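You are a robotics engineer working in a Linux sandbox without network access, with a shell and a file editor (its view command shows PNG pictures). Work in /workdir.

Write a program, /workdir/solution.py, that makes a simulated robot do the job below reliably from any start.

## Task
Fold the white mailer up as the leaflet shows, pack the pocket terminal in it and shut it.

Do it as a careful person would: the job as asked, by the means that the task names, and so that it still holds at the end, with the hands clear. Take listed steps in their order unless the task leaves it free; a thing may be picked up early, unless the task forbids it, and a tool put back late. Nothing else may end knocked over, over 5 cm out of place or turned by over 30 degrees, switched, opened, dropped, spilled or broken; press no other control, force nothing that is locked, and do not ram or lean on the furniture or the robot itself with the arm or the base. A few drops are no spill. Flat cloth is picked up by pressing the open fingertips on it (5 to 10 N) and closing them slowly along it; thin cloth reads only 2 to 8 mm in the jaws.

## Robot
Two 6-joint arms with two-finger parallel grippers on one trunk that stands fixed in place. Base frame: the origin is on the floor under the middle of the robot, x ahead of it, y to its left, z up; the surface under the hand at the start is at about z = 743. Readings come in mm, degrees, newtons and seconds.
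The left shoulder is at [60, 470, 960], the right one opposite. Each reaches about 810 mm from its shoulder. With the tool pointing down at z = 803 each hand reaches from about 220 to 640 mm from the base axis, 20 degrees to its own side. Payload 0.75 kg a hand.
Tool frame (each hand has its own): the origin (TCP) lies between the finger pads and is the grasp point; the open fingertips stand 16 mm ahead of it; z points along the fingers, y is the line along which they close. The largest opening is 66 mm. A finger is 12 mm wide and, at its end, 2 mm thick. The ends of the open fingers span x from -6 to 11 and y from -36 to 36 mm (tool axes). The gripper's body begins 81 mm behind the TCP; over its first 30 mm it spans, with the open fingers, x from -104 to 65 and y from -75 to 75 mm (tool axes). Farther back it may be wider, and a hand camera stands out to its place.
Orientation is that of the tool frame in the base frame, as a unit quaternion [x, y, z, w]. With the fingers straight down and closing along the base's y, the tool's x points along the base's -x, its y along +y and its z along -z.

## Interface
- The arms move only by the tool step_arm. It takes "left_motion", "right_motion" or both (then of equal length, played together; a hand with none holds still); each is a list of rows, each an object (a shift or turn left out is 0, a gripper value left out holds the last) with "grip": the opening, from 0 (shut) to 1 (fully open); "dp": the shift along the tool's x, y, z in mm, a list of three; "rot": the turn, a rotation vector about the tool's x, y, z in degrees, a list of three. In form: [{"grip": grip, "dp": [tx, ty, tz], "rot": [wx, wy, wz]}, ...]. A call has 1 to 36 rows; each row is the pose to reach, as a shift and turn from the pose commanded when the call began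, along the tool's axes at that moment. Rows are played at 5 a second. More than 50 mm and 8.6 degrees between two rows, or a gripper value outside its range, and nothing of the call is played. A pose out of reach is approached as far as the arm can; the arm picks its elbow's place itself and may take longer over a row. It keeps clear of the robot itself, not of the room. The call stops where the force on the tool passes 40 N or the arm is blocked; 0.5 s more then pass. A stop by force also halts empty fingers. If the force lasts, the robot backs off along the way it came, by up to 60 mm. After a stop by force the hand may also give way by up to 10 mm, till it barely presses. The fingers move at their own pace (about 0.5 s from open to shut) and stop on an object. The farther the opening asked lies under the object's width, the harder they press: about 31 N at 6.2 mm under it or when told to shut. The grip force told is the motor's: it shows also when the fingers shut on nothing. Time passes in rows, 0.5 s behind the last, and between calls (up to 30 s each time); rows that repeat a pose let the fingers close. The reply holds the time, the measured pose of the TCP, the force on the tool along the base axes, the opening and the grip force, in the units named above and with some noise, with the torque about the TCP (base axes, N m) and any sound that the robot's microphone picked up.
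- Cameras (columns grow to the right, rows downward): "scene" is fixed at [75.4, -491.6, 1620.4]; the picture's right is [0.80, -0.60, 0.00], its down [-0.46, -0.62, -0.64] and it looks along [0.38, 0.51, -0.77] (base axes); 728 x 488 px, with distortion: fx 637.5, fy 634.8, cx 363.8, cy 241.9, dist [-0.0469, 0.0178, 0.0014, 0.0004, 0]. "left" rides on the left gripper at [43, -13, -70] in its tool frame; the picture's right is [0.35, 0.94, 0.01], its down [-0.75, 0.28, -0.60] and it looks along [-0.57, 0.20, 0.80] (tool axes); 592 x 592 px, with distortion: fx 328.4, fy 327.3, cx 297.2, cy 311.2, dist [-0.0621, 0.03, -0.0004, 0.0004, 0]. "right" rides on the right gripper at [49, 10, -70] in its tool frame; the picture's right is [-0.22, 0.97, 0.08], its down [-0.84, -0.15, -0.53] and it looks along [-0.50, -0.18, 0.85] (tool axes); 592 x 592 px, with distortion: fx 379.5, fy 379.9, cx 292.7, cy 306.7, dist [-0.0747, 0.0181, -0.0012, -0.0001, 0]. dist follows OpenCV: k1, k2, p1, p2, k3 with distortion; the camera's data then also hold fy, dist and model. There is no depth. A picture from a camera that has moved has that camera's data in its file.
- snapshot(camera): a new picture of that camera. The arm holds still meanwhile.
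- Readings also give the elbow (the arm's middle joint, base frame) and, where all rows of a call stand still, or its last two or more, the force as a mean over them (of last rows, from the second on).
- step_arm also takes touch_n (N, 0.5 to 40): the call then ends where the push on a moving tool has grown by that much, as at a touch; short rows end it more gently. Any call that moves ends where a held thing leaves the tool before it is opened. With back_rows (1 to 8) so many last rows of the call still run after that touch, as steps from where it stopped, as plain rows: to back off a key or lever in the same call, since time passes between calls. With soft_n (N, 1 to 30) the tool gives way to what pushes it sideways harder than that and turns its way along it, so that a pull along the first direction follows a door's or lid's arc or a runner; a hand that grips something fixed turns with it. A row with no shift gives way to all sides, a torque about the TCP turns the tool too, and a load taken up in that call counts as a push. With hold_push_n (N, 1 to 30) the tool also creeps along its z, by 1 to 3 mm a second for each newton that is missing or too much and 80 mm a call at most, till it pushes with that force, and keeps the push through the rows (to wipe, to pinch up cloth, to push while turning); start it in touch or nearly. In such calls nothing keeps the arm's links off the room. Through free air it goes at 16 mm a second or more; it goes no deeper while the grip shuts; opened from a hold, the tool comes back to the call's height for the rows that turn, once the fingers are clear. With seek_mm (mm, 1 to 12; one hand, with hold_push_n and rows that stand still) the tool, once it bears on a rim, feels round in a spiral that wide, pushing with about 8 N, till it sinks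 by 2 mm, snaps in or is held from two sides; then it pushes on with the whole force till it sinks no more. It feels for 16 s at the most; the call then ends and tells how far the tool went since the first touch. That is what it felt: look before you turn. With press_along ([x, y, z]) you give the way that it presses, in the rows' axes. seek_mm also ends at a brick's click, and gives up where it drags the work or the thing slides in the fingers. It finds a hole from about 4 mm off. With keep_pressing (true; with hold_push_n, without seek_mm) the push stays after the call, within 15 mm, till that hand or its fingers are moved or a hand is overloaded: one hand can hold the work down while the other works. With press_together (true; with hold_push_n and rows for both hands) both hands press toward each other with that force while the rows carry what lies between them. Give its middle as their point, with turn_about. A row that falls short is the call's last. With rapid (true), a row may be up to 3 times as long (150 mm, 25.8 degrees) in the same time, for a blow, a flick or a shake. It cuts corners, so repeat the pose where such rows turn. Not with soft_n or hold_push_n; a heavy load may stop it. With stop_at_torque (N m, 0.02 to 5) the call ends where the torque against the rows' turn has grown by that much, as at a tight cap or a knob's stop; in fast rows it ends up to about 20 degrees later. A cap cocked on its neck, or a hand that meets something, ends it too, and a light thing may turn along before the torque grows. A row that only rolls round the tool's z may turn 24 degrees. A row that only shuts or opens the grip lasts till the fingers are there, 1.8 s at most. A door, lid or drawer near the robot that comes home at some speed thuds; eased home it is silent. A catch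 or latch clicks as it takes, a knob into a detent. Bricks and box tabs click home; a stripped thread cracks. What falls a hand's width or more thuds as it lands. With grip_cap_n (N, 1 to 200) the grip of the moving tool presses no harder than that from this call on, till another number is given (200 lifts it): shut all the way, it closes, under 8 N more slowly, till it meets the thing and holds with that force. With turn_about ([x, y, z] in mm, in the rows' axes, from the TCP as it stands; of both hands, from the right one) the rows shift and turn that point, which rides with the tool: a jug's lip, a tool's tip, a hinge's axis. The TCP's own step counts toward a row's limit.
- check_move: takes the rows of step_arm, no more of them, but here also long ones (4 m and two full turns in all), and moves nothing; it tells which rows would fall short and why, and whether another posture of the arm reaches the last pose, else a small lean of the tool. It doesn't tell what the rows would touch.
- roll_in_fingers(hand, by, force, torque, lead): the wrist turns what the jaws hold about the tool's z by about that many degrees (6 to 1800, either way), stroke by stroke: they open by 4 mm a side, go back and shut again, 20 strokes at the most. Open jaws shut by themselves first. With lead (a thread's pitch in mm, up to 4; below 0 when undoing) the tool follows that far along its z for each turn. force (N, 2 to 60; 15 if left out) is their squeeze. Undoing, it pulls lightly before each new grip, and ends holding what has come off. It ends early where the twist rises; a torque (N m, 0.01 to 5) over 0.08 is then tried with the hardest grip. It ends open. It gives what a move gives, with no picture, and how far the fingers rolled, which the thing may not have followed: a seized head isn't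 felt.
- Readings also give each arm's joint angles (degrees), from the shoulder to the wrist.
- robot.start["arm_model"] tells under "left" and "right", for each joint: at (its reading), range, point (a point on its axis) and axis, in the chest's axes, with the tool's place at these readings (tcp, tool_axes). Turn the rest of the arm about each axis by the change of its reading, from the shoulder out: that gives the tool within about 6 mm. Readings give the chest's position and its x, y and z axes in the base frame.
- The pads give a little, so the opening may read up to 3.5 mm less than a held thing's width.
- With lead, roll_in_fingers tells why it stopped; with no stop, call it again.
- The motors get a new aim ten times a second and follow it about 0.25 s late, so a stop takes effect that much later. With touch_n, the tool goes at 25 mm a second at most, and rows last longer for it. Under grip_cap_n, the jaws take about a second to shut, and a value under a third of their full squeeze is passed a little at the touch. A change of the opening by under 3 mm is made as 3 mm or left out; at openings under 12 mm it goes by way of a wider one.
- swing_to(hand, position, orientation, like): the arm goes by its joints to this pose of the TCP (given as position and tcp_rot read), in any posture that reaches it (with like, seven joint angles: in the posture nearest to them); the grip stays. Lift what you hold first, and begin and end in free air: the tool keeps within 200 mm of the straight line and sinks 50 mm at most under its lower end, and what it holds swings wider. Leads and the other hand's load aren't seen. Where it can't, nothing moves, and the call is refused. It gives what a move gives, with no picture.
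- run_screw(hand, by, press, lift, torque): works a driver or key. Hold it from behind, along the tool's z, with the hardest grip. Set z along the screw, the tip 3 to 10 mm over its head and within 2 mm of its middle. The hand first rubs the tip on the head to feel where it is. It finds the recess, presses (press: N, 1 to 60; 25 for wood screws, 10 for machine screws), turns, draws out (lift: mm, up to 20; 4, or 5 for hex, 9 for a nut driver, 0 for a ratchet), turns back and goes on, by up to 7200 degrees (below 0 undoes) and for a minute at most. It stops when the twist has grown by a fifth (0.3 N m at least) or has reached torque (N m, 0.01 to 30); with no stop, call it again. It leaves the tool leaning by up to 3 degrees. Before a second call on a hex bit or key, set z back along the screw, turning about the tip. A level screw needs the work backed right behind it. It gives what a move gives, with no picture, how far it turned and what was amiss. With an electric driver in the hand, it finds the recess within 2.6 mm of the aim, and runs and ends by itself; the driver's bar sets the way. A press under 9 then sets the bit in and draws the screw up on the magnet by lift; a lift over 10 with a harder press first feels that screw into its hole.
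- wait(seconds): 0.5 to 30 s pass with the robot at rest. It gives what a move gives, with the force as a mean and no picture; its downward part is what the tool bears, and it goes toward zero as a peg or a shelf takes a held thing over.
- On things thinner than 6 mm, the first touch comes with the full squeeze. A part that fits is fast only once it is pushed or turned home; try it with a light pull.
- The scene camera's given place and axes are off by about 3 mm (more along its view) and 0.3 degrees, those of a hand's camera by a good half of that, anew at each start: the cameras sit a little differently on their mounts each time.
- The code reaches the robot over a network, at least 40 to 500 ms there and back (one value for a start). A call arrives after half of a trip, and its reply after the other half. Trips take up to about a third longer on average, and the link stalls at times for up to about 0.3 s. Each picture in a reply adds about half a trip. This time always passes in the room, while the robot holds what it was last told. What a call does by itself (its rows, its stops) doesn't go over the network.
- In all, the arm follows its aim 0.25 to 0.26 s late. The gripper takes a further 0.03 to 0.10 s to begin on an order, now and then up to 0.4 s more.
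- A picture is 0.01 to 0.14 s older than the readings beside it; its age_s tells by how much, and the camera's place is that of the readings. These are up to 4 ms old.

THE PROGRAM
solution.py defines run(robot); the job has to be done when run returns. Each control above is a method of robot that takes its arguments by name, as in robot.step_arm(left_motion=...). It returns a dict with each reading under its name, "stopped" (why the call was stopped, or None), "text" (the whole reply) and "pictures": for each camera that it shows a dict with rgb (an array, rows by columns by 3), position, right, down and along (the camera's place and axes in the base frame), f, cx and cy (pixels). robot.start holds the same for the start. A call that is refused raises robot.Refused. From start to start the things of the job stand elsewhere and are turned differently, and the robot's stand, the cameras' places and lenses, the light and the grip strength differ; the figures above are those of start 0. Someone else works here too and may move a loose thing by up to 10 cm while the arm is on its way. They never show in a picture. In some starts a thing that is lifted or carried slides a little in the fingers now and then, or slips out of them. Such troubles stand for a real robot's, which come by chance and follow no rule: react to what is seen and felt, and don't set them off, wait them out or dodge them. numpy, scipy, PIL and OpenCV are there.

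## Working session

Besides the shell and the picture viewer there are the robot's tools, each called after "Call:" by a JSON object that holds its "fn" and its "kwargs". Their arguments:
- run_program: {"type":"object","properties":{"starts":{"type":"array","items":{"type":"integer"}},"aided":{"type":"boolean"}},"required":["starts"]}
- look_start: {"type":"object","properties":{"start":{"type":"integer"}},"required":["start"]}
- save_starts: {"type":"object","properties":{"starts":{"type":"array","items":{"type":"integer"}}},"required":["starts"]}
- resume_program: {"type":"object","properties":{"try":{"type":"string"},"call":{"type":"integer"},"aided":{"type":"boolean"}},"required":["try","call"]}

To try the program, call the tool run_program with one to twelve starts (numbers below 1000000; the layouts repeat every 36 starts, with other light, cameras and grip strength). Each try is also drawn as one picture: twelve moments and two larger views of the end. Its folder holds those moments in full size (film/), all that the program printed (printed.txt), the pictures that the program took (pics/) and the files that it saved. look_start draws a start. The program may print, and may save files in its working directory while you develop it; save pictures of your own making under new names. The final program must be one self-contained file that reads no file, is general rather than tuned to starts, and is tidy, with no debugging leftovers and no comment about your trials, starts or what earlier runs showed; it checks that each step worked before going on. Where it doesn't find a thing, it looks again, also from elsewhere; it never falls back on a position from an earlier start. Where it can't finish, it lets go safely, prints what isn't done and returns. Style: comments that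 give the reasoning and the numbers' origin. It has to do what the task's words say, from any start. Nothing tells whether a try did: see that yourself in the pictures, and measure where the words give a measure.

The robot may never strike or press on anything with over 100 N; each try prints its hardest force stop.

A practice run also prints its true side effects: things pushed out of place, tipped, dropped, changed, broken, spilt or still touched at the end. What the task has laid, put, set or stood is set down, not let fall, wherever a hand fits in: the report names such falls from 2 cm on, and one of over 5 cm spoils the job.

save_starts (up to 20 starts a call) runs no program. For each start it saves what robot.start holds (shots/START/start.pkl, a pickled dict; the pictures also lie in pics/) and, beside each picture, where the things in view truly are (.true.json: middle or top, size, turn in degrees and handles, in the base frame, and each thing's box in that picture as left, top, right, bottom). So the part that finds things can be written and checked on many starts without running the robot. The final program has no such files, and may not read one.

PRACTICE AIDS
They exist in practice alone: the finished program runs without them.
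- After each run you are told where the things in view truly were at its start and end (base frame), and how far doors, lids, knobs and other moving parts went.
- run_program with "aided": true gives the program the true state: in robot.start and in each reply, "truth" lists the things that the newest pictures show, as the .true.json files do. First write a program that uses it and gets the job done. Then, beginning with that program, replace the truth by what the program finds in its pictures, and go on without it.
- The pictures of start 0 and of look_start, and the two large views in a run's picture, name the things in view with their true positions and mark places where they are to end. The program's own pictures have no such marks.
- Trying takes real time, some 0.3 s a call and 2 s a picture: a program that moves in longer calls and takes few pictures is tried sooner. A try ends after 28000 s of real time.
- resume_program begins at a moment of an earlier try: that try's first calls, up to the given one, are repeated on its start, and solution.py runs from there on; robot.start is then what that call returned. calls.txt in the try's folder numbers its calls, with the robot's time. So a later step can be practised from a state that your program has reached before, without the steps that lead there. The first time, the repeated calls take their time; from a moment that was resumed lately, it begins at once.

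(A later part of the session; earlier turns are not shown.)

```bash
cd /workdir; cat src/a_base.py
```

```text
"""Fold the white mailer as its leaflet shows, pack the pocket terminal and shut the lid.

Units are mm, degrees and newtons. Most places are given in the mailer's frame: the origin is on
the table under the middle of its floor, x runs to the right along it, y towards the lid, z up.
"""
from collections import namedtuple

import cv2
import numpy as np
from scipy.ndimage import map_coordinates
from scipy.optimize import least_squares
from scipy.spatial.transform import Rotation

LEFT, RIGHT = -1, 1  # a hand, and the sign of the mailer's x on that hand's side
FRONT, BACK = -1, 1  # a long wall, and the sign of the mailer's y there
SIDES = (LEFT, RIGHT)


class Setback(Exception):
    """A step went wrong in a way that a new look and a new attempt may mend."""


# ---------------------------------------------------------------------------------- geometry

def vec(*values):
    return np.array(values, float)


def unit(v):
    return np.asarray(v, float) / np.linalg.norm(v)


def cos(angle):
    return np.cos(np.radians(angle))


def sin(angle):
    return np.sin(np.radians(angle))


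def atan2(y, x):
    return np.degrees(np.arctan2(y, x))


def acos(x):
    return np.degrees(np.arccos(np.clip(x, -1, 1)))


def wrap(angle):
    return (angle + 180) % 360 - 180


def rot(x=0., y=0., z=0.):
    """The rotation matrix of a rotation vector."""
    return cv2.Rodrigues(np.radians(vec(x, y, z)))[0]


def rotvec(matrix):
    return np.degrees(Rotation.from_matrix(matrix[:3, :3]).as_rotvec())


def pose(turn=np.eye(3), place=(0, 0, 0)):
    frame = np.eye(4)
    frame[:3, :3], frame[:3, 3] = turn, place
    return frame


def shift(*place):
    return pose(place=place)


def planar(x, y, yaw, z=0.):
    return pose(rot(z=yaw), (x, y, z))


def nudge(six):
    """The pose of a rotation vector and a shift; difference() is its inverse."""
    return pose(rot(*six[:3]), six[3:])


def difference(a, b):
    step = inverse(a) @ b
    return np.r_[rotvec(step), step[:3, 3]]


def inverse(frame):
    return pose(frame[:3, :3].T, -frame[:3, :3].T @ frame[:3, 3])


def apply(frame, points):
    return np.asarray(points, float) @ frame[:3, :3].T + frame[:3, 3]


def lean(angle, towards=0.):
    """The direction from fingertips to wrist of a hand that leans towards an azimuth."""
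    return vec(sin(angle) * cos(towards), sin(angle) * sin(towards), cos(angle))


# -------------------------------------------------------------------------------------- arms

# A place for a hand: the pose of the point midway between its fingertips (base frame), the
# opening in mm, the force that it is to exert, and the least number of rows to get there.
Aim = namedtuple('Aim', 'pose opening force rows')

OPEN = 66.
TIP = shift(3, 0, 16)  # from the TCP to the middle of the fingertips


def moved(aim, x=0., y=0., z=0., **changes):
    """The same aim without force, shifted along the base axes."""
    return aim._replace(**{'pose': shift(x, y, z) @ aim.pose, 'force': np.zeros(3), 'rows': 1,
                           **changes})


class Arm:
    """One arm's kinematics, the errors of its readings, and the give of its joints."""

    # Link lengths, as they follow from arm_model.
    ELBOW, FOREARM, HAND = vec(59.55, 0, 300), 300., 199.75
    LOWEST, HIGHEST = vec(-175, -104, 14, -175, -105, -175), vec(175, 70, 178, 175, 126, 175)
    # A joint comes to rest short of its order by DEADBAND degrees, sags by SAG degrees for each
    # N m of the arm's own weight, and gives SOFTNESS degrees for each N m from outside.
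    DEADBAND = vec(.3, .68, .5, .2, .2, .35)
    SAG = vec(0, .14, .14, .1, .1, 0)
    SOFTNESS = vec(.55, .19, .25, .8, .5, 1.3)
    # Likely sizes of what the readings miss: the six joints' zeros, their bending for each N m,
    # and the turn and shift of the camera on its mount.
    ERROR_SIZE = vec(1, 1, 1, 3, 3, 3, .001, .1, .1, .3, .3, .001, .2, .2, .2, 1.5, 1.5, 1.5)

    def __init__(self, side, start):
        self.name = 'left' if side == LEFT else 'right'
        self.shoulder = vec(60, -470 * side, 960)
        self.signs = vec(side, 1, 1, side, 1, side)  # the left arm's readings are mirrored
        self.error = np.zeros(18)
        self.read(start)
        self.forget_orders()

    def read(self, reply):
        def reading(key):
            return np.array(reply[f'{self.name}_{key}'], float)
        tool = pose(Rotation.from_quat(reading('tcp_rot')).as_matrix(), reading('position'))
        self.q = self.solve(tool, np.delete(reading('joint angles'), 2) * self.signs)
        self.force = reading('contact_force')
        self.width, self.squeeze = float(reading('width')), float(reading('grasp_force'))

    def forget_orders(self, opening=OPEN):
        """At the start and after a stop, the robot takes the measured pose as the ordered one."""
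        self.order, self.planned, self.sense = self.tool(self.q), self.q, np.zeros(6)
        self.aim = Aim(self.tip(), opening, np.zeros(3), 1)

    def chain(self, q):
        """The TCP's pose, and a point and the direction of each joint's axis."""
        waist = rot(z=q[0])
        fore = waist @ rot(y=q[1] + q[2])
        rolled = fore @ rot(z=q[3])
        hand = rolled @ rot(y=q[4]) @ rot(z=q[5])
        elbow = self.shoulder + waist @ rot(y=q[1]) @ self.ELBOW
        wrist = elbow + fore[:, 2] * self.FOREARM
        return (pose(hand, wrist + hand[:, 2] * self.HAND),
                np.array([self.shoulder, self.shoulder, elbow, wrist, wrist, wrist]),
                np.array([waist[:, 2], waist[:, 1], waist[:, 1], fore[:, 2], rolled[:, 1],
                          hand[:, 2]]))

    def tool(self, q):
        return self.chain(q)[0]

    def solve(self, tool, near=None):
        """The joint angles for a TCP pose; of the wrist's two postures, the one nearer `near`."""
        x, y, z = tool[:3, 3] - tool[:3, 2] * self.HAND - self.shoulder
        span, upper = np.linalg.norm([x, y, z]), np.linalg.norm(self.ELBOW)
        crank = atan2(self.ELBOW[0], self.ELBOW[2])
        waist = atan2(y, x)
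        lift = (atan2(np.hypot(x, y), z) - crank
                - acos((upper ** 2 + span ** 2 - self.FOREARM ** 2) / (2 * upper * span)))
        elbow = 180 + crank - acos((upper ** 2 + self.FOREARM ** 2 - span ** 2)
                                   / (2 * upper * self.FOREARM))
        m = (rot(z=waist) @ rot(y=lift + elbow)).T @ tool[:3, :3]
        q = vec(waist, lift, elbow, atan2(m[1, 2], m[0, 2]), acos(m[2, 2]),
                atan2(m[2, 1], -m[2, 0]))
        flipped = wrap(q * [1, 1, 1, 1, -1, 1] + [0, 0, 0, 180, 0, 180])
        if near is not None and abs(wrap(flipped - near)).sum() < abs(wrap(q - near)).sum():
            return flipped
        return q

    def weight(self, q):
        """The torques (N m) of the upper arm, the forearm and the hand, about 0.8 kg each."""
        tool, points, axes = self.chain(q)
        torque = np.zeros(6)
        for joints, mass, middle in ((2, .8, points[1] * .3 + points[2] * .7),
                                     (3, .75, points[2] * .4 + points[3] * .6),
                                     (6, .8, apply(tool, (0, 0, -130)))):
            arm = middle - points[:joints]
            torque[:joints] -= (axes[:joints, 0] * arm[:, 1] - axes[:joints, 1] * arm[:, 0]) * mass
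        return torque * 9.81e-3

    def true_tool(self, q, error=None):
        error = self.error if error is None else error
        return self.tool(q + error[:6] + error[6:12] * self.weight(q))

    def tip(self):
        return self.true_tool(self.q) @ TIP

    def joints(self, tip, near=None):
        """What the joints have to read for the fingertips to be truly at this pose."""
        q = self.solve(tip @ inverse(TIP), near)
        return q - self.error[:6] - self.error[6:12] * self.weight(q)

    def allows(self, q, margin=1.):
        return bool(np.all(q > self.LOWEST + margin) and np.all(q < self.HIGHEST - margin))

    def reaches(self, aim, margin=6.):
        return self.allows(self.joints(aim.pose), margin)

    def order_for(self, aim, q):
        """The pose to order so that the soft joints end at q and exert the aim's force."""
        self.sense = np.clip(self.sense + (q - self.planned) / .12, -1, 1)
        self.planned = q
        tool, points, axes = self.chain(q)
        load = np.cross(axes, (tool @ TIP)[:3, 3] - points) @ aim.force / 1000
        return self.tool(q + self.DEADBAND * self.sense - self.SAG * self.weight(q)
                         + self.SOFTNESS * load)

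    def route(self, aims):
        """Straight pieces from the last aim through these, in rows of 40 mm and 8 degrees."""
        rows, last, q = [], self.aim, self.planned
        for aim in aims:
            step = difference(last.pose, aim.pose)
            count = int(np.ceil(max(aim.rows, np.linalg.norm(step[:3]) / 8,
                                    np.linalg.norm(step[3:]) / 40)))
            for share in np.arange(1, count + 1) / count:
                row = Aim(last.pose @ nudge(step * share), aim.opening,
                          last.force + (aim.force - last.force) * share, 1)
                q = self.joints(row.pose, q)
                if not self.allows(q):
                    raise Setback(f'a place is out of the {self.name} arm\'s reach')
                rows.append((row, q))
            last = aim
        return rows


class Rig:
    """The robot's controls, in terms of aims."""

    def __init__(self, robot):
        self.robot = robot
        self.arms = {side: Arm(side, robot.start) for side in SIDES}
        self.heard = ''

    def call(self, control, **arguments):
        try:
            reply = getattr(self.robot, control)(**arguments)
        except self.robot.Refused as refusal:
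            raise Setback(f'{control} was refused: {refusal}')
        if 'left_position' in reply:
            self.heard = reply['text']
            for arm in self.arms.values():
                arm.read(reply)
        return reply

    def swing(self, side, aim):
        """Go through free air by the joints, always to the same posture of the wrist."""
        arm = self.arms[side]
        q = arm.joints(aim.pose)
        order = arm.order_for(aim, q)
        reply = self.call('swing_to', hand=arm.name, position=order[:3, 3].tolist(),
                          orientation=Rotation.from_matrix(order[:3, :3]).as_quat().tolist(),
                          like=np.insert(q * arm.signs, 2, 0).tolist())
        arm.order, arm.aim = order, moved(aim, opening=arm.aim.opening)
        self.heed_stop(reply, [arm])

    def move(self, side, *aims, **options):
        self.move_both({side: aims}, **options)

    def move_both(self, aims, **options):
        """Play each named hand's aims; the hands start together."""
        routes = {self.arms[side]: self.arms[side].route(aims[side]) for side in aims}
        orders = {arm: [arm.order] + [arm.order_for(*row) for row in route]
                  for arm, route in routes.items()}
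        # The allowances for friction and force lengthen a row, so split any that passes the
        # robot's limit of 50 mm and 8.6 degrees.
        rows = {arm: [] for arm in routes}
        for k in range(max(map(len, routes.values()))):
            pieces = {}
            for arm, route in routes.items():
                begin, end = orders[arm][min(k, len(route))], orders[arm][min(k + 1, len(route))]
                pieces[arm] = begin, difference(begin, end), route[min(k, len(route) - 1)][0]
            count = 1 + int(max(max(np.linalg.norm(step[:3]) / 8.5, np.linalg.norm(step[3:]) / 49)
                                for _, step, _ in pieces.values()))
            for arm, (begin, step, aim) in pieces.items():
                rows[arm] += [(begin @ nudge(step * (j + 1) / count), aim) for j in range(count)]
        for first in range(0, max(map(len, rows.values())), 36):
            motions = {}
            for arm in rows:
                part = rows[arm][first:first + 36]
                steps = [(difference(arm.order, order), aim) for order, aim in part]
                motions[arm.name + '_motion'] = [
                    {'rot': step[:3].tolist(), 'dp': step[3:].tolist(),
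                     'grip': float(aim.opening / OPEN)} for step, aim in steps]
                arm.order, arm.aim = part[-1]
            self.heed_stop(self.call('step_arm', **motions, **options), rows)

    @staticmethod
    def heed_stop(reply, arms):
        if reply['stopped']:
            for arm in arms:
                arm.forget_orders(arm.aim.opening)
            raise Setback(f'the arm was stopped: {reply["stopped"]}')

    def picture(self, side=None):
        """A new view from a hand's camera, or from the scene's."""
        arm = self.arms.get(side)
        name = arm.name if arm else 'scene'
        return View(self.call('snapshot', camera=name)['pictures'][name], arm)
```

```bash
cd /workdir; cat src/b_mailer.py src/c_vision.py
```

```text
# -------------------------------------------------------------------------------- the mailer

CARD = 1.6  # the board's thickness

# A panel of the blank: its parent, and its convex outline, of which the first edge is the crease.
Panel = namedtuple('Panel', 'parent outline')


def cut_blank():
    """The blank's panels, parents first; the sizes are measured on pictures of it."""
    def across(*half):
        return np.array([(-half[0][0], half[0][1]), *half, *[(-x, y) for x, y in half[:0:-1]]])

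    panels = {'floor': Panel(None, across((95.8, -56), (95.8, 56))),
              ('wall', FRONT): Panel('floor', across((93.4, -56), (93.4, -107.5))),
              ('wall', BACK): Panel('floor', across((93.4, 56), (93.4, 108.1))),
              'lid': Panel(('wall', BACK), across((87.6, 108.1), (87.6, 217.7))),
              'flap': Panel('lid', across((83.5, 217.7), (83.5, 243), (81.8, 251.4), (77, 258.5),
                                          (70, 263.3), (61.5, 265)))}
    ear = [(93.4, 106.5), (93.4, 58), (142, 58), (145.4, 62), (145.4, 91), (122, 104.5)]
    for side in SIDES:
        for name, parent, outline in (
                ('outer', 'floor', [(95.8, 57), (95.8, -57), (147.8, -57), (147.8, 57)]),
                ('top', ('outer', side), [(147.8, 54), (147.8, -54), (152.6, -54), (152.6, 54)]),
                ('inner', ('top', side), [(152.6, 54), (152.6, -54), (203.5, -51), (203.5, 51)]),
                ('wing', 'lid', [(87.6, 213.4), (87.6, 110.5), (100, 113.5), (112, 124),
                                 (123, 139), (132, 156), (132, 197.3)])):
            panels[name, side] = Panel(parent, np.array(outline) * [side, 1])
        for end in (FRONT, BACK):
            panels['ear', side, end] = Panel(('wall', end), np.array(ear) * [side, end])
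    return panels


PANELS = cut_blank()
NAMES = list(PANELS)


def borders(outline):
    """For each edge (a, b, c) such that a x + b y + c is the distance outside of it."""
    along = np.roll(outline, -1, 0) - outline
    normal = along[:, ::-1] * [1, -1] / np.linalg.norm(along, axis=1)[:, None]
    normal *= np.sign(normal[0] @ (outline[0] - outline.mean(0)))
    return np.c_[normal, -(normal * outline).sum(1)]


BORDERS = [borders(panel.outline) for panel in PANELS.values()]


def outside(index, points):
    """How far points of the flat blank lie outside of one panel; below 0 is inside."""
    return (points[..., :2] @ BORDERS[index][:, :2].T + BORDERS[index][:, 2]).max(-1)


def off_blank(points):
    return np.min([outside(index, points) for index in range(len(NAMES))], axis=0)


def grid(xs, ys, z=0.):
    x, y = np.meshgrid(xs, ys)
    return np.stack([x, y, np.full(x.shape, float(z))], -1)


def sample_edges(spacing=5):
    """Points on all cut edges and creases: place, outward normal, panel, and if it is a crease."""
    rows = []
    for index, panel in enumerate(PANELS.values()):
        children = [k for k, other in enumerate(PANELS.values()) if other.parent == NAMES[index]]
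        for edge, (a, b) in enumerate(zip(panel.outline, np.roll(panel.outline, -1, 0))):
            count = max(1, round(np.linalg.norm(b - a) / spacing))
            for point in a + np.outer((np.arange(count) + .5) / count, b - a):
                thumb_notch = abs(point[0]) < 11 and point[1] < -100
                tab = abs(point[0]) > 203 and abs(abs(point[1]) - 30) < 11
                if not (thumb_notch or tab or any(outside(k, point) < .1 for k in children)):
                    rows.append([*point, CARD / 2, *BORDERS[index][edge, :2], 0, index, edge == 0])
    rows = np.array(rows)
    return rows[:, :3], rows[:, 3:6], rows[:, 6].astype(int), rows[:, 7] > 0


def sample_faces(spacing=14):
    """Points spread over the panels, and the panel of each."""
    points = grid(np.arange(-196, 197, spacing), np.arange(-100, 262, spacing), CARD).reshape(-1, 3)
    depth = np.array([outside(index, points) for index in range(len(NAMES))])
    inside = depth.min(0) < -2
    return points[inside], depth.argmin(0)[inside]


EDGE, EDGE_NORMAL, EDGE_PANEL, EDGE_IS_CREASE = sample_edges()
FACE, FACE_PANEL = sample_faces()
RIM = off_blank(EDGE + 5 * EDGE_NORMAL) > 3  # the flat blank's edges that have table beside them


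class Mailer:
    """Where the mailer lies, and how far each crease is folded."""

    def __init__(self, place, table):
        self.place = vec(*place)  # x, y and yaw in the base frame
        self.table = table
        self.fold = dict.fromkeys(NAMES[1:], 0.)

    @property
    def frame(self):
        return planar(*self.place, self.table)

    def panel_frames(self, fold=None):
        """For each panel, the map from the flat blank to its folded place in the mailer's frame."""
        fold, frames = {**self.fold, **(fold or {})}, {'floor': np.eye(4)}
        for index, name in enumerate(NAMES[1:], 1):
            a, b, _ = BORDERS[index][0]
            turn, pivot = rot(-b * fold[name], a * fold[name]), vec(*PANELS[name].outline[0], CARD / 2)
            frames[name] = frames[PANELS[name].parent] @ pose(turn, pivot - turn @ pivot)
        return np.array(list(frames.values()))

    def point(self, name, flat, fold=None):
        """Where a point of the flat blank is, once its panel is folded."""
        return apply(self.panel_frames(fold)[NAMES.index(name)], flat)


def folded(frames, points, panels):
    return np.einsum('nij,nj->ni', frames[panels, :3, :3], points) + frames[panels, :3, 3]


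def placed(places, points, z=0.):
    """The mailer's points in the base frame, for each of many places (x, y, yaw) at once."""
    x, y, yaw = np.atleast_2d(places).T[..., None]
    return np.stack(np.broadcast_arrays(x + cos(yaw) * points[..., 0] - sin(yaw) * points[..., 1],
                                        y + sin(yaw) * points[..., 0] + cos(yaw) * points[..., 1],
                                        z + points[..., 2]), -1)


def unhidden(frames, points, eye):
    """Which points no panel hides from the eye; all is in the mailer's frame."""
    seen = np.ones(len(points), bool)
    for index, frame in enumerate(frames):
        back = inverse(frame)
        near, far = apply(back, eye) - [0, 0, CARD / 2], apply(back, points) - [0, 0, CARD / 2]
        behind = far[:, 2] * np.sign(near[2]) < -1
        crossing = near + (far[behind] - near) * (near[2] / (near[2] - far[behind, 2]))[:, None]
        seen[behind] &= outside(index, crossing) > 0
    return seen


# ------------------------------------------------------------------------------------ vision

class View:
    """One picture with its camera, and its pixels sorted into card, table and dark things."""

    def __init__(self, picture, arm=None):
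        self.lens, self.arm = picture, arm
        axes = np.array([picture['right'], picture['down'], picture['along']], float).T
        self.told = pose(Rotation.from_matrix(axes).as_matrix(), picture['position'])
        if arm:
            self.q = arm.q
            self.mount = inverse(arm.tool(arm.q)) @ self.told
        # White things are always in view, and they are the reddest: they set exposure and cast.
        rgb = cv2.GaussianBlur(np.asarray(picture['rgb'], np.float32), (0, 0), .8)
        red = rgb[..., 0]
        self.rgb = rgb / np.median(rgb[red >= np.percentile(red, 90)], axis=0)
        self.red = self.rgb[..., 0]
        # The table is green to blue, the robot nearly black.
        self.table = self.rgb[..., 1:].max(-1) * .85 - self.red > .07
        self.card = (self.red > .45) & ~self.table
        dark = (~self.card & ~self.table).astype(np.uint8)
        self.dark = cv2.dilate(cv2.erode(dark, disc(3)), disc(7)) > 0
        self.evidence = self.card.astype(np.float32) - self.table

    def camera(self, error=None):
        """The camera's true pose, given the errors of its arm's readings."""
        if not self.arm:
            return self.told
        error = self.arm.error if error is None else error
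        return self.arm.true_tool(self.q, error) @ self.mount @ nudge(error[12:])

    def pixels(self, points, camera=None):
        """Columns and rows of points; those beside or behind the lens get a pixel far outside."""
        local = apply(inverse(self.camera() if camera is None else camera), points)
        depth = np.maximum(local[..., 2], 1)
        x, y = local[..., 0] / depth, local[..., 1] / depth
        k1, k2, p1, p2, k3 = self.lens['dist']
        r = x * x + y * y
        radial = 1 + r * (k1 + r * (k2 + r * k3))
        column = self.lens['f'] * (x * radial + 2 * p1 * x * y + p2 * (r + 2 * x * x))
        row = self.lens['fy'] * (y * radial + p1 * (r + 2 * y * y) + 2 * p2 * x * y)
        pixels = np.stack([column + self.lens['cx'], row + self.lens['cy']], -1)
        return np.where(((r < 2.5) & (depth > 1))[..., None], pixels, -999.)

    def from_above(self, image, points):
        """An image of this view, resampled on a grid of points; it is 0 where it has none."""
        return cv2.remap(image.astype(np.float32), self.pixels(points).astype(np.float32), None,
                         cv2.INTER_LINEAR)


def disc(radius):
    return cv2.getStructuringElement(cv2.MORPH_ELLIPSE, (2 * radius + 1, 2 * radius + 1))


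def lookup(image, pixels, beyond=0):
    column, row = np.rint(pixels[..., 0]).astype(int), np.rint(pixels[..., 1]).astype(int)
    inside = (column >= 0) & (row >= 0) & (column < image.shape[1]) & (row < image.shape[0])
    return np.where(inside, image[row * inside, column * inside], beyond)


def best_match(image, points, template, yaws, method):
    """Slide a template, drawn by template(yaw), over a picture from above: score, x, y, yaw."""
    best = (-np.inf, 0, 0, 0)
    for yaw in yaws:
        drawn = template(yaw).astype(np.float32)
        _, score, _, (column, row) = cv2.minMaxLoc(cv2.matchTemplate(image, drawn, method))
        best = max(best, (score, *points[row + len(drawn) // 2, column + len(drawn) // 2, :2], yaw))
    return best[0], vec(*best[1:])


def spot_blank(view, table):
    """Roughly where the flat blank lies in one view, and the share of it that fits there."""
    around = grid(np.arange(-300, 301, 6), np.arange(-300, 301, 6))

    def template(yaw):  # card inside the outline, and table in a band around it
        distance = off_blank(around @ rot(z=yaw))
        inside, band = distance < 0, (distance > 0) & (distance < 25)
        return (inside / inside.sum() - band / band.sum()) / 2

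    points = grid(np.arange(-150, 1000, 6), np.arange(-700, 850, 6), table)
    return best_match(view.from_above(view.evidence, points), points, template,
                      range(-180, 180, 5), cv2.TM_CCORR)


# A camera's pose in the flat blank's frame, with the matrix that turns an error of that pose into
# standard deviations; `rest` numbers the place where the blank lay.
Sighting = namedtuple('Sighting', 'view camera whitener rest')


def sight_blank(view, camera, rest):
    """Fit a camera's pose to the flat blank's rim, beginning at a guess; None if it won't fit."""
    rim, outward = EDGE[RIM] + [0, 0, CARD / 2], EDGE_NORMAL[RIM]
    for reach in (40, 24, 12, 6, 3, 3):  # pixels searched to either side of the expected edge
        pixels = view.pixels(rim, camera)
        along = view.pixels(rim + np.cross(outward, (0, 0, 1)), camera) - pixels
        normal = along[:, ::-1] * [1, -1] / (np.linalg.norm(along, axis=1)[:, None] + 1e-9)
        offsets = np.arange(-reach - 1, reach + 1.1, .5)
        line = pixels[:, None] + normal[:, None] * offsets[:, None]
        red = map_coordinates(view.red, [line[..., 1], line[..., 0]], order=1, cval=np.nan)
        fall = np.nan_to_num(red[:, :-2] - red[:, 2:])
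        fall *= lookup(view.table, line[:, 1:-1] + 5 * normal[:, None])
        peak = np.clip(fall.argmax(1), 1, fall.shape[1] - 2)
        before, at, after = (fall[np.arange(len(peak)), peak + k] for k in (-1, 0, 1))
        between = np.clip((before - after) / (before - 2 * at + after - 1e-9) / 2, -1, 1)
        edge = pixels + normal * (offsets[peak + 1] + between / 2)[:, None]
        found = (at > .06) & ~lookup(view.dark, edge, True)
        if found.sum() < 50:
            return None

        def misses(six):
            miss = view.pixels(rim[found], camera @ nudge(six)) - edge[found]
            return np.r_[(miss * normal[found]).sum(1), six * .002 * reach]
        fit = least_squares(misses, np.zeros(6), loss='cauchy', f_scale=reach / 6)
        camera = camera @ nudge(fit.x)
    if (abs(fit.fun) < 1).sum() < .6 * (~lookup(view.dark, pixels, True)).sum():
        return None
    # Half a pixel for the edges, plus the play of the joints that no calibration takes out.
    spread = np.linalg.inv(fit.jac.T @ fit.jac) * .5 ** 2 + np.diag([.1 ** 2] * 3 + [.4 ** 2] * 3)
    return Sighting(view, camera, np.linalg.inv(np.linalg.cholesky(spread)), rest)


def calibrate(arms, sightings, table):
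    """Fit the arms' errors to all sightings; gives the blank's last place and the table's height.

    The readings are off by several degrees, which is 10 to 20 mm at the fingertips. The blank is
    a large flat target of known shape, so a few views in different postures bring that to 1 mm.
    """
    places = {}
    for sighting in sightings:
        frame = sighting.view.camera() @ inverse(sighting.camera)
        places[sighting.rest] = (frame[0, 3], frame[1, 3], atan2(frame[1, 0], frame[0, 0]))

    def misses(values):
        errors = dict(zip(arms, values[:36].reshape(2, 18)))
        blanks = {rest: planar(*place, values[36])
                  for rest, place in zip(places, values[37:].reshape(-1, 3))}
        return np.concatenate(
            [error / Arm.ERROR_SIZE for error in errors.values()]
            + [s.whitener @ difference(blanks[s.rest] @ s.camera, s.view.camera(errors[s.view.arm]))
               for s in sightings])

    guess = np.concatenate([arm.error for arm in arms] + [[table]] + list(places.values()))
    values = least_squares(misses, guess, x_scale='jac', ftol=1e-3).x
    for arm, error in zip(arms, values[:36].reshape(2, 18)):
        arm.error = error
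    return values[-3:], values[36]


TERMINAL = vec(140, 58, 27)  # length, width, height


def terminal_face(points):
    """The terminal's face as brightness: white with a dark screen and five rows of three keys."""
    def block(x, y, half_x, half_y):
        return np.clip(.5 - np.maximum(abs(x) - half_x, abs(y) - half_y) / 2, 0, 1)
    x, y = points[..., 0], points[..., 1]
    row, column = np.clip(np.rint((x + 34.7) / 12.15), -2, 2), np.clip(np.rint(y / 15.5), -1, 1)
    return (.4 + .6 * block(x, y, *TERMINAL[:2] / 2) - .85 * block(x - 27, y, 27, 23.5)
            - .7 * block(x + 34.7 - 12.15 * row, y - 15.5 * column, 4.3, 6.5))


def spot_terminal(view, top):
    """How well the terminal's face matches at that height (1 at best), and its x, y and yaw."""
    grey = view.rgb.min(-1)

    def search(xs, ys, yaws):
        cell = xs[1] - xs[0]
        span = np.arange(-78, 78.1, cell)
        points, around = grid(xs, ys, top), grid(span, span)
        image = view.from_above(grey - .4, points)
        power = cv2.boxFilter(image * image, -1, (int(90 / cell),) * 2)

        def template(yaw):  # only the face itself counts, whatever lies beside it
            local = around @ rot(z=yaw)
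            inside = (abs(local[..., :2]) < TERMINAL[:2] / 2).all(-1)
            face = (terminal_face(local) - terminal_face(local)[inside].mean()) * inside
            return face / (face ** 2).sum()
        return best_match(image, points, template, yaws, cv2.TM_CCORR)

    _, (x, y, yaw) = search(np.arange(100, 850, 2.), np.arange(-650, 450, 2.), range(-180, 180, 5))
    span = np.arange(-84, 84.1, .5)
    return search(x + span, y + span, yaw + np.arange(-4, 4.1))
```

```bash
cd /workdir; cat dev/core.py dev/mk.py dev/f1.py dev/v.py dev/lg.py dev/u.py dev/geo.py
```

```text
import numpy as np, cv2, pickle, time
from scipy.spatial.transform import Rotation as Rot
from scipy.optimize import least_squares
from scipy.ndimage import map_coordinates
np.set_printoptions(precision=1, suppress=True, linewidth=200)
def rv(v): return cv2.Rodrigues(np.radians(np.array(v,float)))[0]
def Rx(a): return rv([a,0,0])
def Ry(a): return rv([0,a,0])
def Rz(a): return rv([0,0,a])
def logR(R): return np.degrees(Rot.from_matrix(R).as_rotvec())
def V(*a): return np.array(a,float)
def cos(a): return np.cos(np.radians(a))
def sin(a): return np.sin(np.radians(a))
SIDE={'left':1,'right':-1}
UPPER=np.hypot(300,59.55); BEND=np.degrees(np.arctan2(59.55,300)); FORE=300.; HAND=199.75
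TIP=V(3,0,16)
FRIC=V(.3,.68,.5,.2,.2,.35)
def shoulder(h): return np.array([60.,470*SIDE[h],960.])
def chain(h,q):
    R0=Rz(q[0]);R1=R0@Ry(q[1]);R2=R1@Ry(q[2]);R3=R2@Rz(q[3]);R4=R3@Ry(q[4]);R=R4@Rz(q[5])
    s=shoulder(h);e=s+R1@[59.55,0,300];w=e+R2[:,2]*FORE
    return w+R[:,2]*HAND,R,np.array([s,s,e,w,w,w]),np.array([R0[:,2],R1[:,1],R2[:,1],R3[:,2],R4[:,1],R[:,2]])
def FK(h,q): return chain(h,q)[:2]
def IK(h,p,R,near=None):
    w=p-R[:,2]*HAND-shoulder(h); d=np.linalg.norm(w); r=np.hypot(w[0],w[1])
    ac=lambda x:np.degrees(np.arccos(np.clip(x,-1,1)))
    q0=np.degrees(np.arctan2(w[1],w[0]))
    q1=np.degrees(np.arctan2(r,w[2]))-ac((UPPER**2+d*d-FORE**2)/(2*UPPER*d))-BEND
    q2=180-ac((UPPER**2+FORE**2-d*d)/(2*UPPER*FORE))+BEND
    M=(Rz(q0)@Ry(q1+q2)).T@R
    q=np.array([q0,q1,q2,np.degrees(np.arctan2(M[1,2],M[0,2])),ac(M[2,2]),np.degrees(np.arctan2(M[2,1],-M[2,0]))])
    o=wrap(q*[1,1,1,1,-1,1]+[0,0,0,180,0,180])
    return o if near is not None and abs(wrap(o-near)).sum()<abs(wrap(q-near)).sum() else q
def wrap(a): return (a+180)%360-180
SGN={'left':V(-1,1,1,-1,1,-1),'right':V(1,1,1,1,1,1)}
def lever(h,q,at=TIP):
    p,R,pts,axs=chain(h,q); return np.cross(axs,p+R@at-pts)/1000
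def weight(h,q):
    p,R,pts,axs=chain(h,q); t=np.zeros(6)
    for n,m,c in((2,.8,pts[1]*.3+pts[2]*.7),(3,.75,pts[2]*.4+pts[3]*.6),(6,.8,p-R[:,2]*130)):
        t[:n]+=np.cross(axs,c-pts)[:n,2]*-9.81*m/1000
    return t
def grip_R(cam,lean=0,toward=0,mirror=False):
    R=rv(V(-sin(toward),cos(toward),0)*lean)@Rz(cam)@np.diag([1.,-1,-1])
    return np.diag([-1.,1,1])@R@np.diag([1.,-1,1]) if mirror else R
class Arm:
    def __init__(s,h,r):
        s.h=h; s.off=np.zeros(6); s.flex=np.zeros(6); s.sag=V(0,.14,.14,.1,.1,0); s.soft=V(.55,.19,.25,.8,.5,1.3); s.update(r); s.cmd=FK(h,s.q); s.grip=min(1,r[h+'_width']/66); s.dir=np.zeros(6)
    def update(s,r):
        s.q=IK(s.h,V(*r[s.h+'_position']),Rot.from_quat(r[s.h+'_tcp_rot']).as_matrix(),np.delete(r[s.h+'_joint angles'],2)*SGN[s.h]); s.force=V(*r[s.h+'_contact_force']); s.torque=V(*r[s.h+'_ft_torque']); s.width=r[s.h+'_width']
    def tip(s):
        p,R=FK(s.h,s.q+s.off+s.flex*weight(s.h,s.q)); return p+R@TIP,R
    def joints(s,p,R,near=None):
        q=IK(s.h,p-R@TIP,R,near); return q-s.off-s.flex*weight(s.h,q)
class Rig:
    def __init__(s,robot):
        s.r=robot; s.last=robot.start; s.log=[]; s.arm={h:Arm(h,robot.start) for h in SIDE}; s.Rb=np.eye(3); s.cb=np.zeros(3); s.aim={}
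    def note(s,r,tag):
        if 'left_position' in r:
            s.last=r
            for a in s.arm.values(): a.update(r)
        s.log.append(dict(tag=tag,r=r,time=s.last['time_s'],arm=pickle.loads(pickle.dumps({h:a.__dict__ for h,a in s.arm.items()})),Rb=s.Rb,cb=s.cb,aim=dict(s.aim)))
        if r.get('stopped'): print('STOPPED',tag,r['stopped'])
        extra=[l for l in r['text'].split('\n') if not l.startswith(('time_s','left_','right_','chest','taken','stops so far','stopped in','left joints','right joints'))]
        if extra: print('  !!',tag,extra)
        return r
    def tip(s,h):
        p,R=s.arm[h].tip(); return s.Rb.T@(p-s.cb),s.Rb.T@R
    def swing(s,h,p,R,tag='swing'):
        a=s.arm[h]; q=a.joints(s.Rb@V(*p)+s.cb,s.Rb@R); a.cmd=FK(h,q); s.aim[h]=(V(*p),R,a.grip,np.zeros(3))
        return s.note(s.r.swing_to(hand=h,position=a.cmd[0].tolist(),orientation=Rot.from_matrix(a.cmd[1]).as_quat().tolist(),like=np.insert(q*SGN[h],2,0).tolist()),tag)
    def snap(s,c,tag='snap'): return s.note(s.r.snapshot(camera=c),tag)
    def play(s,paths,tag='play',**kw):
        rows={}
        for h,P in paths.items():
            a=s.arm[h]; prev=a.q; rows[h]=[a.cmd+(a.grip,)]
            for p,R,g,F in P:
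                q=a.joints(s.Rb@p+s.cb,s.Rb@R,prev); a.dir=np.clip(a.dir+(q-prev)/.12,-1,1); prev=q
                rows[h].append(FK(h,q-a.sag*weight(h,q)+FRIC*a.dir+a.soft*(lever(h,q)@(s.Rb@F)))+(g,))
            s.aim[h]=P[-1]
        n=max(len(v) for v in rows.values()); out={h:[] for h in rows}
        for v in rows.values(): v+=[v[-1]]*(n-len(v))
        for k in range(1,n):
            m=max(1,max(int(np.ceil(max(np.linalg.norm(v[k][0]-v[k-1][0])/49,np.linalg.norm(logR(v[k-1][1].T@v[k][1]))/8.4))) for v in rows.values()))
            for h,v in rows.items():
                (p0,R0,g0),(p1,R1,g1)=v[k-1],v[k]; w=logR(R0.T@R1)
                out[h]+=[(p0+(p1-p0)*j/m,R0@rv(w*j/m),g1) for j in range(1,m+1)]
        n=len(out[h])
        for i in range(0,n,36):
            args={}
            for h,P in out.items():
                a=s.arm[h]; p0,R0=a.cmd; P=P[i:i+36]
                args[h+'_motion']=[dict(dp=(R0.T@(p-p0)).tolist(),rot=logR(R0.T@R).tolist(),grip=float(g)) for p,R,g in P]
                a.cmd=P[-1][:2]; a.grip=P[-1][2]
            r=s.note(s.r.step_arm(**args,**kw),tag)
            if r['stopped']:
                for h in paths: s.arm[h].cmd=FK(h,s.arm[h].q)
                break
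        return r
    def path(s,h,*ways,step=25):
        out=[]; p0,R0,g0,F0=s.aim[h]
        for w in ways:
            p=V(*w.get('p',p0));R=w.get('R',R0);g=w.get('g',g0);F=V(*w.get('F',(0,0,0)));t=logR(R0.T@R)
            n=max(w.get('n',1),int(np.ceil(max(np.linalg.norm(p-p0)/w.get('step',step),np.linalg.norm(t)/7.5))))
            out+=[(p0+(p-p0)*k/n,R0@rv(t*k/n),g,F0+(F-F0)*k/n) for k in range(1,n+1)]; p0,R0,g0,F0=p,R,g,F
        return out
    def go(s,h,p=None,tag='go',show=True,**w):
        if p is not None: w['p']=p
        r=s.play({h:s.path(h,w)},tag)
        if show: s.show(h,tag)
        return r
    def show(s,h,tag=''):
        print(len(s.log),tag,h[0],'aim',s.aim[h][0],'at',s.tip(h)[0],'F',s.Rb.T@s.arm[h].force,'w',s.arm[h].width)
    def truth(s,*cams):
        T={}
        for c in cams or('scene',):
            for t in s.snap(c).get('truth',[]): T[t['name'].replace('white mailer ','')]=t
        ab=lambda n:''.join(w[0] for w in n.split()).upper()
        m=T.get('white mailer')
        print(len(s.log),'  T',m and(s.Rb.T@(m['centre']-s.cb),m['yaw'],m['tilt']),' '.join(f"{ab(n)}={t['now']:.0f}" for n,t in sorted(T.items()) if abs(t.get('now',0))>.5))
        return T
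    def save(s): pickle.dump(s.log,open('log.pkl','wb'))
def setup(g):
    g.arm['left'].off=V(0.75,-0.68,0.49,-2.84,-0.46,1.47);g.arm['right'].off=V(-0.77,-0.23,0.48,0.68,0.79,4.24)
    for a in g.arm.values(): a.flex=V(0,.04,-.08,-.15,-.27,0)
    g.Rb=Rz(-92.02);g.cb=V(321.4,-32.9,743)
L,R_='left','right'
def run(robot):
    g=Rig(robot)
    if 'STATE' in globals():
        l=pickle.loads(STATE); g.Rb,g.cb,g.aim=l['Rb'],l['cb'],l['aim']
        for h in SIDE: g.arm[h].__dict__.update(l['arm'][h])
    try: main(g)
    finally: g.save()
def unit(v): v=V(*v); return v/np.linalg.norm(v)
HANDS={1:'right',-1:'left'}
def W(s,at,a,cam,g=1,finger=None,F=(0,0,0),**kw):
    m=V(s,1,1);z=-unit(a)*m;x=V(*cam)*m;x=unit(x-(x@z)*z);y=np.cross(z,x);p=V(*at)*m
    if finger is not None: p=p-y*np.sign(y@(V(*finger)*m))*33*g
    return dict(p=p,R=np.array([x,y,z]).T,g=g,F=V(*F)*m,**kw)
def lean(a,az=0): return V(sin(a)*cos(az),sin(a)*sin(az),cos(a))
def up(w,dz,dx=0,dy=0,**kw): return {**w,'p':w['p']+V(dx,dy,dz),'F':V(0,0,0),**kw}
def mv(g,s,*ways,tag='mv',show=True,**kw):
    h=HANDS[s];r=g.play({h:g.path(h,*ways)},tag,**kw)
    if show: g.show(h,tag)
    return r
def mv2(g,a,b,tag='mv2',show=False):
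    g.play({'left':g.path('left',*a),'right':g.path('right',*b)},tag)
    if show: g.show('left',tag);g.show('right',tag)
def sw(g,s,w): g.swing(HANDS[s],w['p'],w['R'])
def reloc(g,*cams):
    T=g.truth(*cams);m=T['white mailer'];Rb,cb=Rz(m['yaw']),V(*m['centre'][:2],g.cb[2])
    if 'left outer wall' in T: a=T['left outer wall']['axis'];Rb=Rz(np.degrees(np.arctan2(a[1],a[0]))-90)
    for h,(p,R,gr,F) in g.aim.items(): g.aim[h]=(Rb.T@(g.Rb@p+g.cb-cb),Rb.T@g.Rb@R,gr,F)
    g.Rb,g.cb=Rb,cb;return T
import sys,glob,pickle
s=open('/workdir/dev/core.py').read()+open(f'/workdir/dev/{sys.argv[1]}.py').read()
if len(sys.argv)>2:
    d=glob.glob(f'/workdir/runs/{sys.argv[2]}*')[0];log=pickle.load(open(d+'/log.pkl','rb'))
    n=len(open(d+'/calls.txt').read().strip().split('\n'));k=int(sys.argv[3])
    last=int(open(d+'/calls.txt').read().strip().split('\n')[-1].split()[0])
    l=dict(log[k-1]);l.pop('r');s+=f'\nSTATE={pickle.dumps(l)!r}\n';print(d,'call',k+last-len(log))
open('/workdir/solution.py','w').write(s)
def drag(g,x,y,ln,dx,dy,yaw,N,gr=.88):
    s=-1;w=W(s,(x-5*cos(ln),y,1.2+5*sin(ln)),lean(ln),(1,0,0),g=gr);d=V(dx,dy,0)
    mv(g,s,up(w,20),up(w,6),dict(w,n=2),dict(w,F=V(0,0,-N),n=2),show=False);z=g.tip('left')[0][2];print('go',x,y,ln,d,yaw,'z',round(z-5*sin(ln),1))
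    F=V(0,0,-N)+d/(np.linalg.norm(d)+1)*N*.65
    mv(g,s,dict(w,F=F),dict(w,p=w['p']+d,R=Rz(yaw)@w['R'],F=F,n=10));a=g.aim['left']
    mv(g,s,dict(n=2),dict(p=a[0]+[0,0,20]),show=False);reloc(g,'left')
def main(g):
    setup(g);s=-1;sw(g,1,W(1,(250,0,200),lean(0),(0,-1,0)));sw(g,s,W(s,(90,0,100),lean(20),(1,0,0)));reloc(g,'left')
    drag(g,40,0,10,-60,0,0,12)
    drag(g,40,0,30,-40,20,0,12)
    drag(g,40,0,30,0,0,15,12)
    drag(g,91.3,0,30,0,0,-15,12)
    drag(g,91.3,0,15,0,0,15,12)
    drag(g,91.3,0,20,60,0,-20,12)
    drag(g,175,0,0,-60,0,20,12,1)
# v.py run cols width [lognumbers | camera name]  -> pics/m.png from the log's pictures
import sys,glob,pickle,cv2,os,numpy as np
sys.path.insert(0,'/workdir/dev')
from mont import mont
if os.path.exists('/workdir/pics/m.png'): os.remove('/workdir/pics/m.png')
d=sorted(glob.glob('/workdir/runs/*'))[-1] if sys.argv[1]=='-' else glob.glob(f'/workdir/runs/{sys.argv[1]}*')[0]
log=pickle.load(open(d+'/log.pkl','rb'));ims=[];sel=sys.argv[4:]
for i,l in enumerate(log):
    for c,p in l['r'].get('pictures',{}).items():
        if not sel or str(i+1) in sel or c in sel or l['tag'] in sel:
            a=p['rgb']; a=cv2.imdecode(a,1) if a.ndim<3 else a
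            a=a[...,::-1].copy();cv2.putText(a,f"{i+1} {c} {l['tag']}",(4,24),0,.8,(0,255,255),2);ims.append(a)
print(d,len(ims));mont(ims,'/workdir/pics/m.png',int(sys.argv[2]),int(sys.argv[3]))
# lg.py run from to : aims, places and forces from a log
from core import *
import sys,glob
d=sorted(glob.glob('/workdir/runs/*'))[-1] if sys.argv[1]=='-' else glob.glob(f'/workdir/runs/{sys.argv[1]}*')[0]
log=pickle.load(open(d+'/log.pkl','rb'))
for i in range(int(sys.argv[2])-1,min(len(log),int(sys.argv[3]))):
    l=log[i];o=[]
    if 'left_position' not in l['r']: continue
    for h in SIDE:
        a=Arm.__new__(Arm);a.__dict__.update(l['arm'][h]);o+=['|',l['aim'][h][0],l['Rb'].T@(a.tip()[0]-l['cb'])-l['aim'][h][0],'F',np.round(l['Rb'].T@a.force)]
    print(i+1,l['tag'],*o)
import sys; sys.path.insert(0,'/workdir/dev')
from lib0 import *
import json,glob
from mont import mont
def camRP(p): return np.array([p['right'],p['down'],p['along']],float).T, np.array(p['position'],float)
def proj(p,X,R=None,c=None):
    if R is None: R,c=camRP(p)
    Y=(np.asarray(X,float)-c)@R
    x=Y[...,0]/Y[...,2];y=Y[...,1]/Y[...,2];k1,k2,p1,p2,k3=p['dist'];r=x*x+y*y
    s=1+k1*r+k2*r*r+k3*r**3
    return np.stack([p['f']*(x*s+2*p1*x*y+p2*(r+2*x*x))+p['cx'],p['fy']*(y*s+p1*(r+2*y*y)+2*p2*x*y)+p['cy']],-1)
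def truth(s):
    T={}
    for c in ['scene','left','right']:
        for t in json.load(open(f'/workdir/shots/{s}/pics/000_{c}.true.json'))['things']: T[t['name'].replace('white mailer ','')]=t
    return T
exec(open('/workdir/dev/arm.py').read())
def qread(h,r):
    q=np.delete(np.array(r[h+'_joint angles'],float),2)
    return q*([-1,1,1,-1,1,-1] if h=='left' else 1)
from core import *
from scipy.spatial import ConvexHull
import itertools
def bx(x,y,z): return np.array(list(itertools.product(x,y,z)),float)
def hand_parts(h,g):
    w=g*33;P={}
    for s in(1,-1):
        P['f%+d'%s]=np.vstack([bx((-2,8),(w,w+2.5),(16,)),bx((-21,22),(w,w+28),(-30,)),bx((-28,28),(w+2,w+31),(-42,-52))])*[1,s,1]
        P['c%+d'%s]=bx((-21,21),(w+5,w+30),(-52,-72))*[1,s,1]
    P['rail']=bx((-21,21),(-79,79),(-71,-98));P['cam']=bx((20,65),(-30,5),(-68,-95))*[1,SIDE[h],1]
    P['motor']=bx((-38,30),(-35,35),(-86,-140));P['d405']=bx((-112,-35),(-23,23),(-95,-140));P['wrist']=bx((-32,32),(-36,36),(-140,-225))
    return P
def arm_parts(h,p,R,g,Rb,cb):
    tcp=p-R@TIP;P={k:v@R.T+tcp for k,v in hand_parts(h,g).items()}
    q=IK(h,Rb@tcp+cb,Rb@R);_,_,pts,axs=chain(h,q);R2=Rz(q[0])@Ry(q[1]+q[2])
    P['fore']=(bx((-30,30),(-45,45),(0,300))@R2.T+pts[2]-cb)@Rb
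    return P,q,np.linalg.norm(Rb@(tcp-R[:,2]*HAND)+cb-shoulder(h))
def mir(P): return [(-x,y) for x,y in P]
def sym(P): return P+mir(P[::-1])
EAR=[(93.4,58),(142,58),(145.4,62),(145.4,91),(122,104.5),(93.4,106.5)]
WING=[(87.6,110.5),(100,114),(112,124),(123,139),(132,156),(132,197.5),(87.6,213)]
PAN={'B':(None,None,None,sym([(95.8,-56),(95.8,56)])),'FW':('B',(0,-56),(-1,0),sym([(93.4,-107.5),(93.4,-56)])),'BW':('B',(0,56),(1,0),sym([(93.4,56),(93.4,108.1)])),
 'L':('BW',(0,108.1),(1,0),sym([(87.6,108.1),(87.6,217.7)])),'TF':('L',(0,217.7),(1,0),sym([(83.5,217.7),(83.5,243),(77,258.5),(61.5,265)]))}
for n,s in(('R',1),('L',-1)):
    m=lambda P:[(s*x,y) for x,y in P];ax=(0,-s)
    PAN[n+'OW']=('B',(s*95.8,0),ax,m([(95.8,-57),(147.8,-57),(147.8,57),(95.8,57)]))
    PAN[n+'WT']=(n+'OW',(s*147.8,0),ax,m([(147.8,-54),(152.6,-54),(152.6,54),(147.8,54)]))
    PAN[n+'IW']=(n+'WT',(s*152.6,0),ax,m([(152.6,-54),(203.5,-51),(203.5,51),(152.6,54)]))
    PAN[n+'BE']=('BW',(s*93.4,0),ax,m(EAR));PAN[n+'FE']=('FW',(s*93.4,0),ax,m([(x,-y) for x,y in EAR]));PAN[n+'LW']=('L',(s*87.6,0),ax,m(WING))
def frames(A):
    F={'B':(np.eye(3),np.zeros(3))}
    for n,(par,piv,ax,_) in PAN.items():
        if par: R,t=F[par];c=V(*piv,.8);Q=rv(V(*ax,0)*A.get(n,0));F[n]=(R@Q,t+R@(c-Q@c))
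    return F
def box_parts(A):
    F=frames(A);return {n:np.array([(x,y,z) for z in(0,1.6) for x,y in PAN[n][3]])@F[n][0].T+F[n][1] for n in PAN}
from scipy.optimize import nnls
def dist(A,B):
    if np.linalg.norm(np.maximum(0,np.maximum(A.min(0)-B.max(0),B.min(0)-A.max(0))))>40: return 40.
    M=np.vstack([np.hstack([A.T,-B.T]),1e4*np.r_[np.ones(len(A)),np.zeros(len(B))],1e4*np.r_[np.zeros(len(A)),np.ones(len(B))]])
    return nnls(M,V(0,0,0,1e4,1e4),maxiter=2000)[1]
def check(poses,A={},cb=V(340,0,740),yaw=-90,lim=12,draw=False):
    Rb=Rz(yaw);S={'box':box_parts(A),'plat':{'p':(bx((-200,175),(-605,605),(813,833))-cb)@Rb}};out=[]
    for h,w in poses.items():
        S[h],q,d=arm_parts(h,V(*w[0]),w[1],w[2],Rb,cb);out.append(f'{h[0]} q={np.round(q).astype(int)} d={d:.0f}')
        out+=[f'{k}/table={v[:,2].min():.0f}' for k,v in S[h].items() if v[:,2].min()<lim and k[0]!='f']
    for a,b in(('left','right'),('left','box'),('right','box'),('left','plat'),('right','plat'),('box','plat')):
        if a in S and b in S:
            for k,v in S[a].items():
                for j,w in S[b].items():
                    d=dist(v,w)
                    if d<(lim*2 if b=='right' else lim): out.append(f'{a[0]}.{k}/{b[0]}.{j}={d:.0f}')
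    return (' '.join(out),S) if draw else ' '.join(out)
def render(S,views=((0,90),(90,0),(0,0),(-40,30)),sc=.8,W=450):
    ims=[]
    for az,el in views:
        R=(Rz(az)@Rx(-el)).T;im=np.full((W,W,3),60,np.uint8);F=[]
        for n,P in S.items():
            col=V(*{'box':(255,255,255),'plat':(90,90,90),'left':(255,140,80),'right':(80,140,255)}[n])
            for v in P.values():
                Y=(v-[0,30,80])@R.T;H=ConvexHull(Y)
                F+=[(Y[s,1].mean(),Y[s],col*(.45+.55*abs(e[:3]@V(.3,-.8,.5)))) for s,e in zip(H.simplices,H.equations) if e[1]<0]
        for _,T,c in sorted(F,key=lambda f:-f[0]): cv2.fillConvexPoly(im,(T[:,[0,2]]*[sc,-sc]+W/2).astype(np.int32),c.tolist())
        ims.append(im)
    return np.hstack(ims)
def ck(l=None,r=None,A={},**k):
    print(check({h:(w['p'],w['R'],w['g']) for h,w in(('left',l),('right',r)) if w},A,**k))
```

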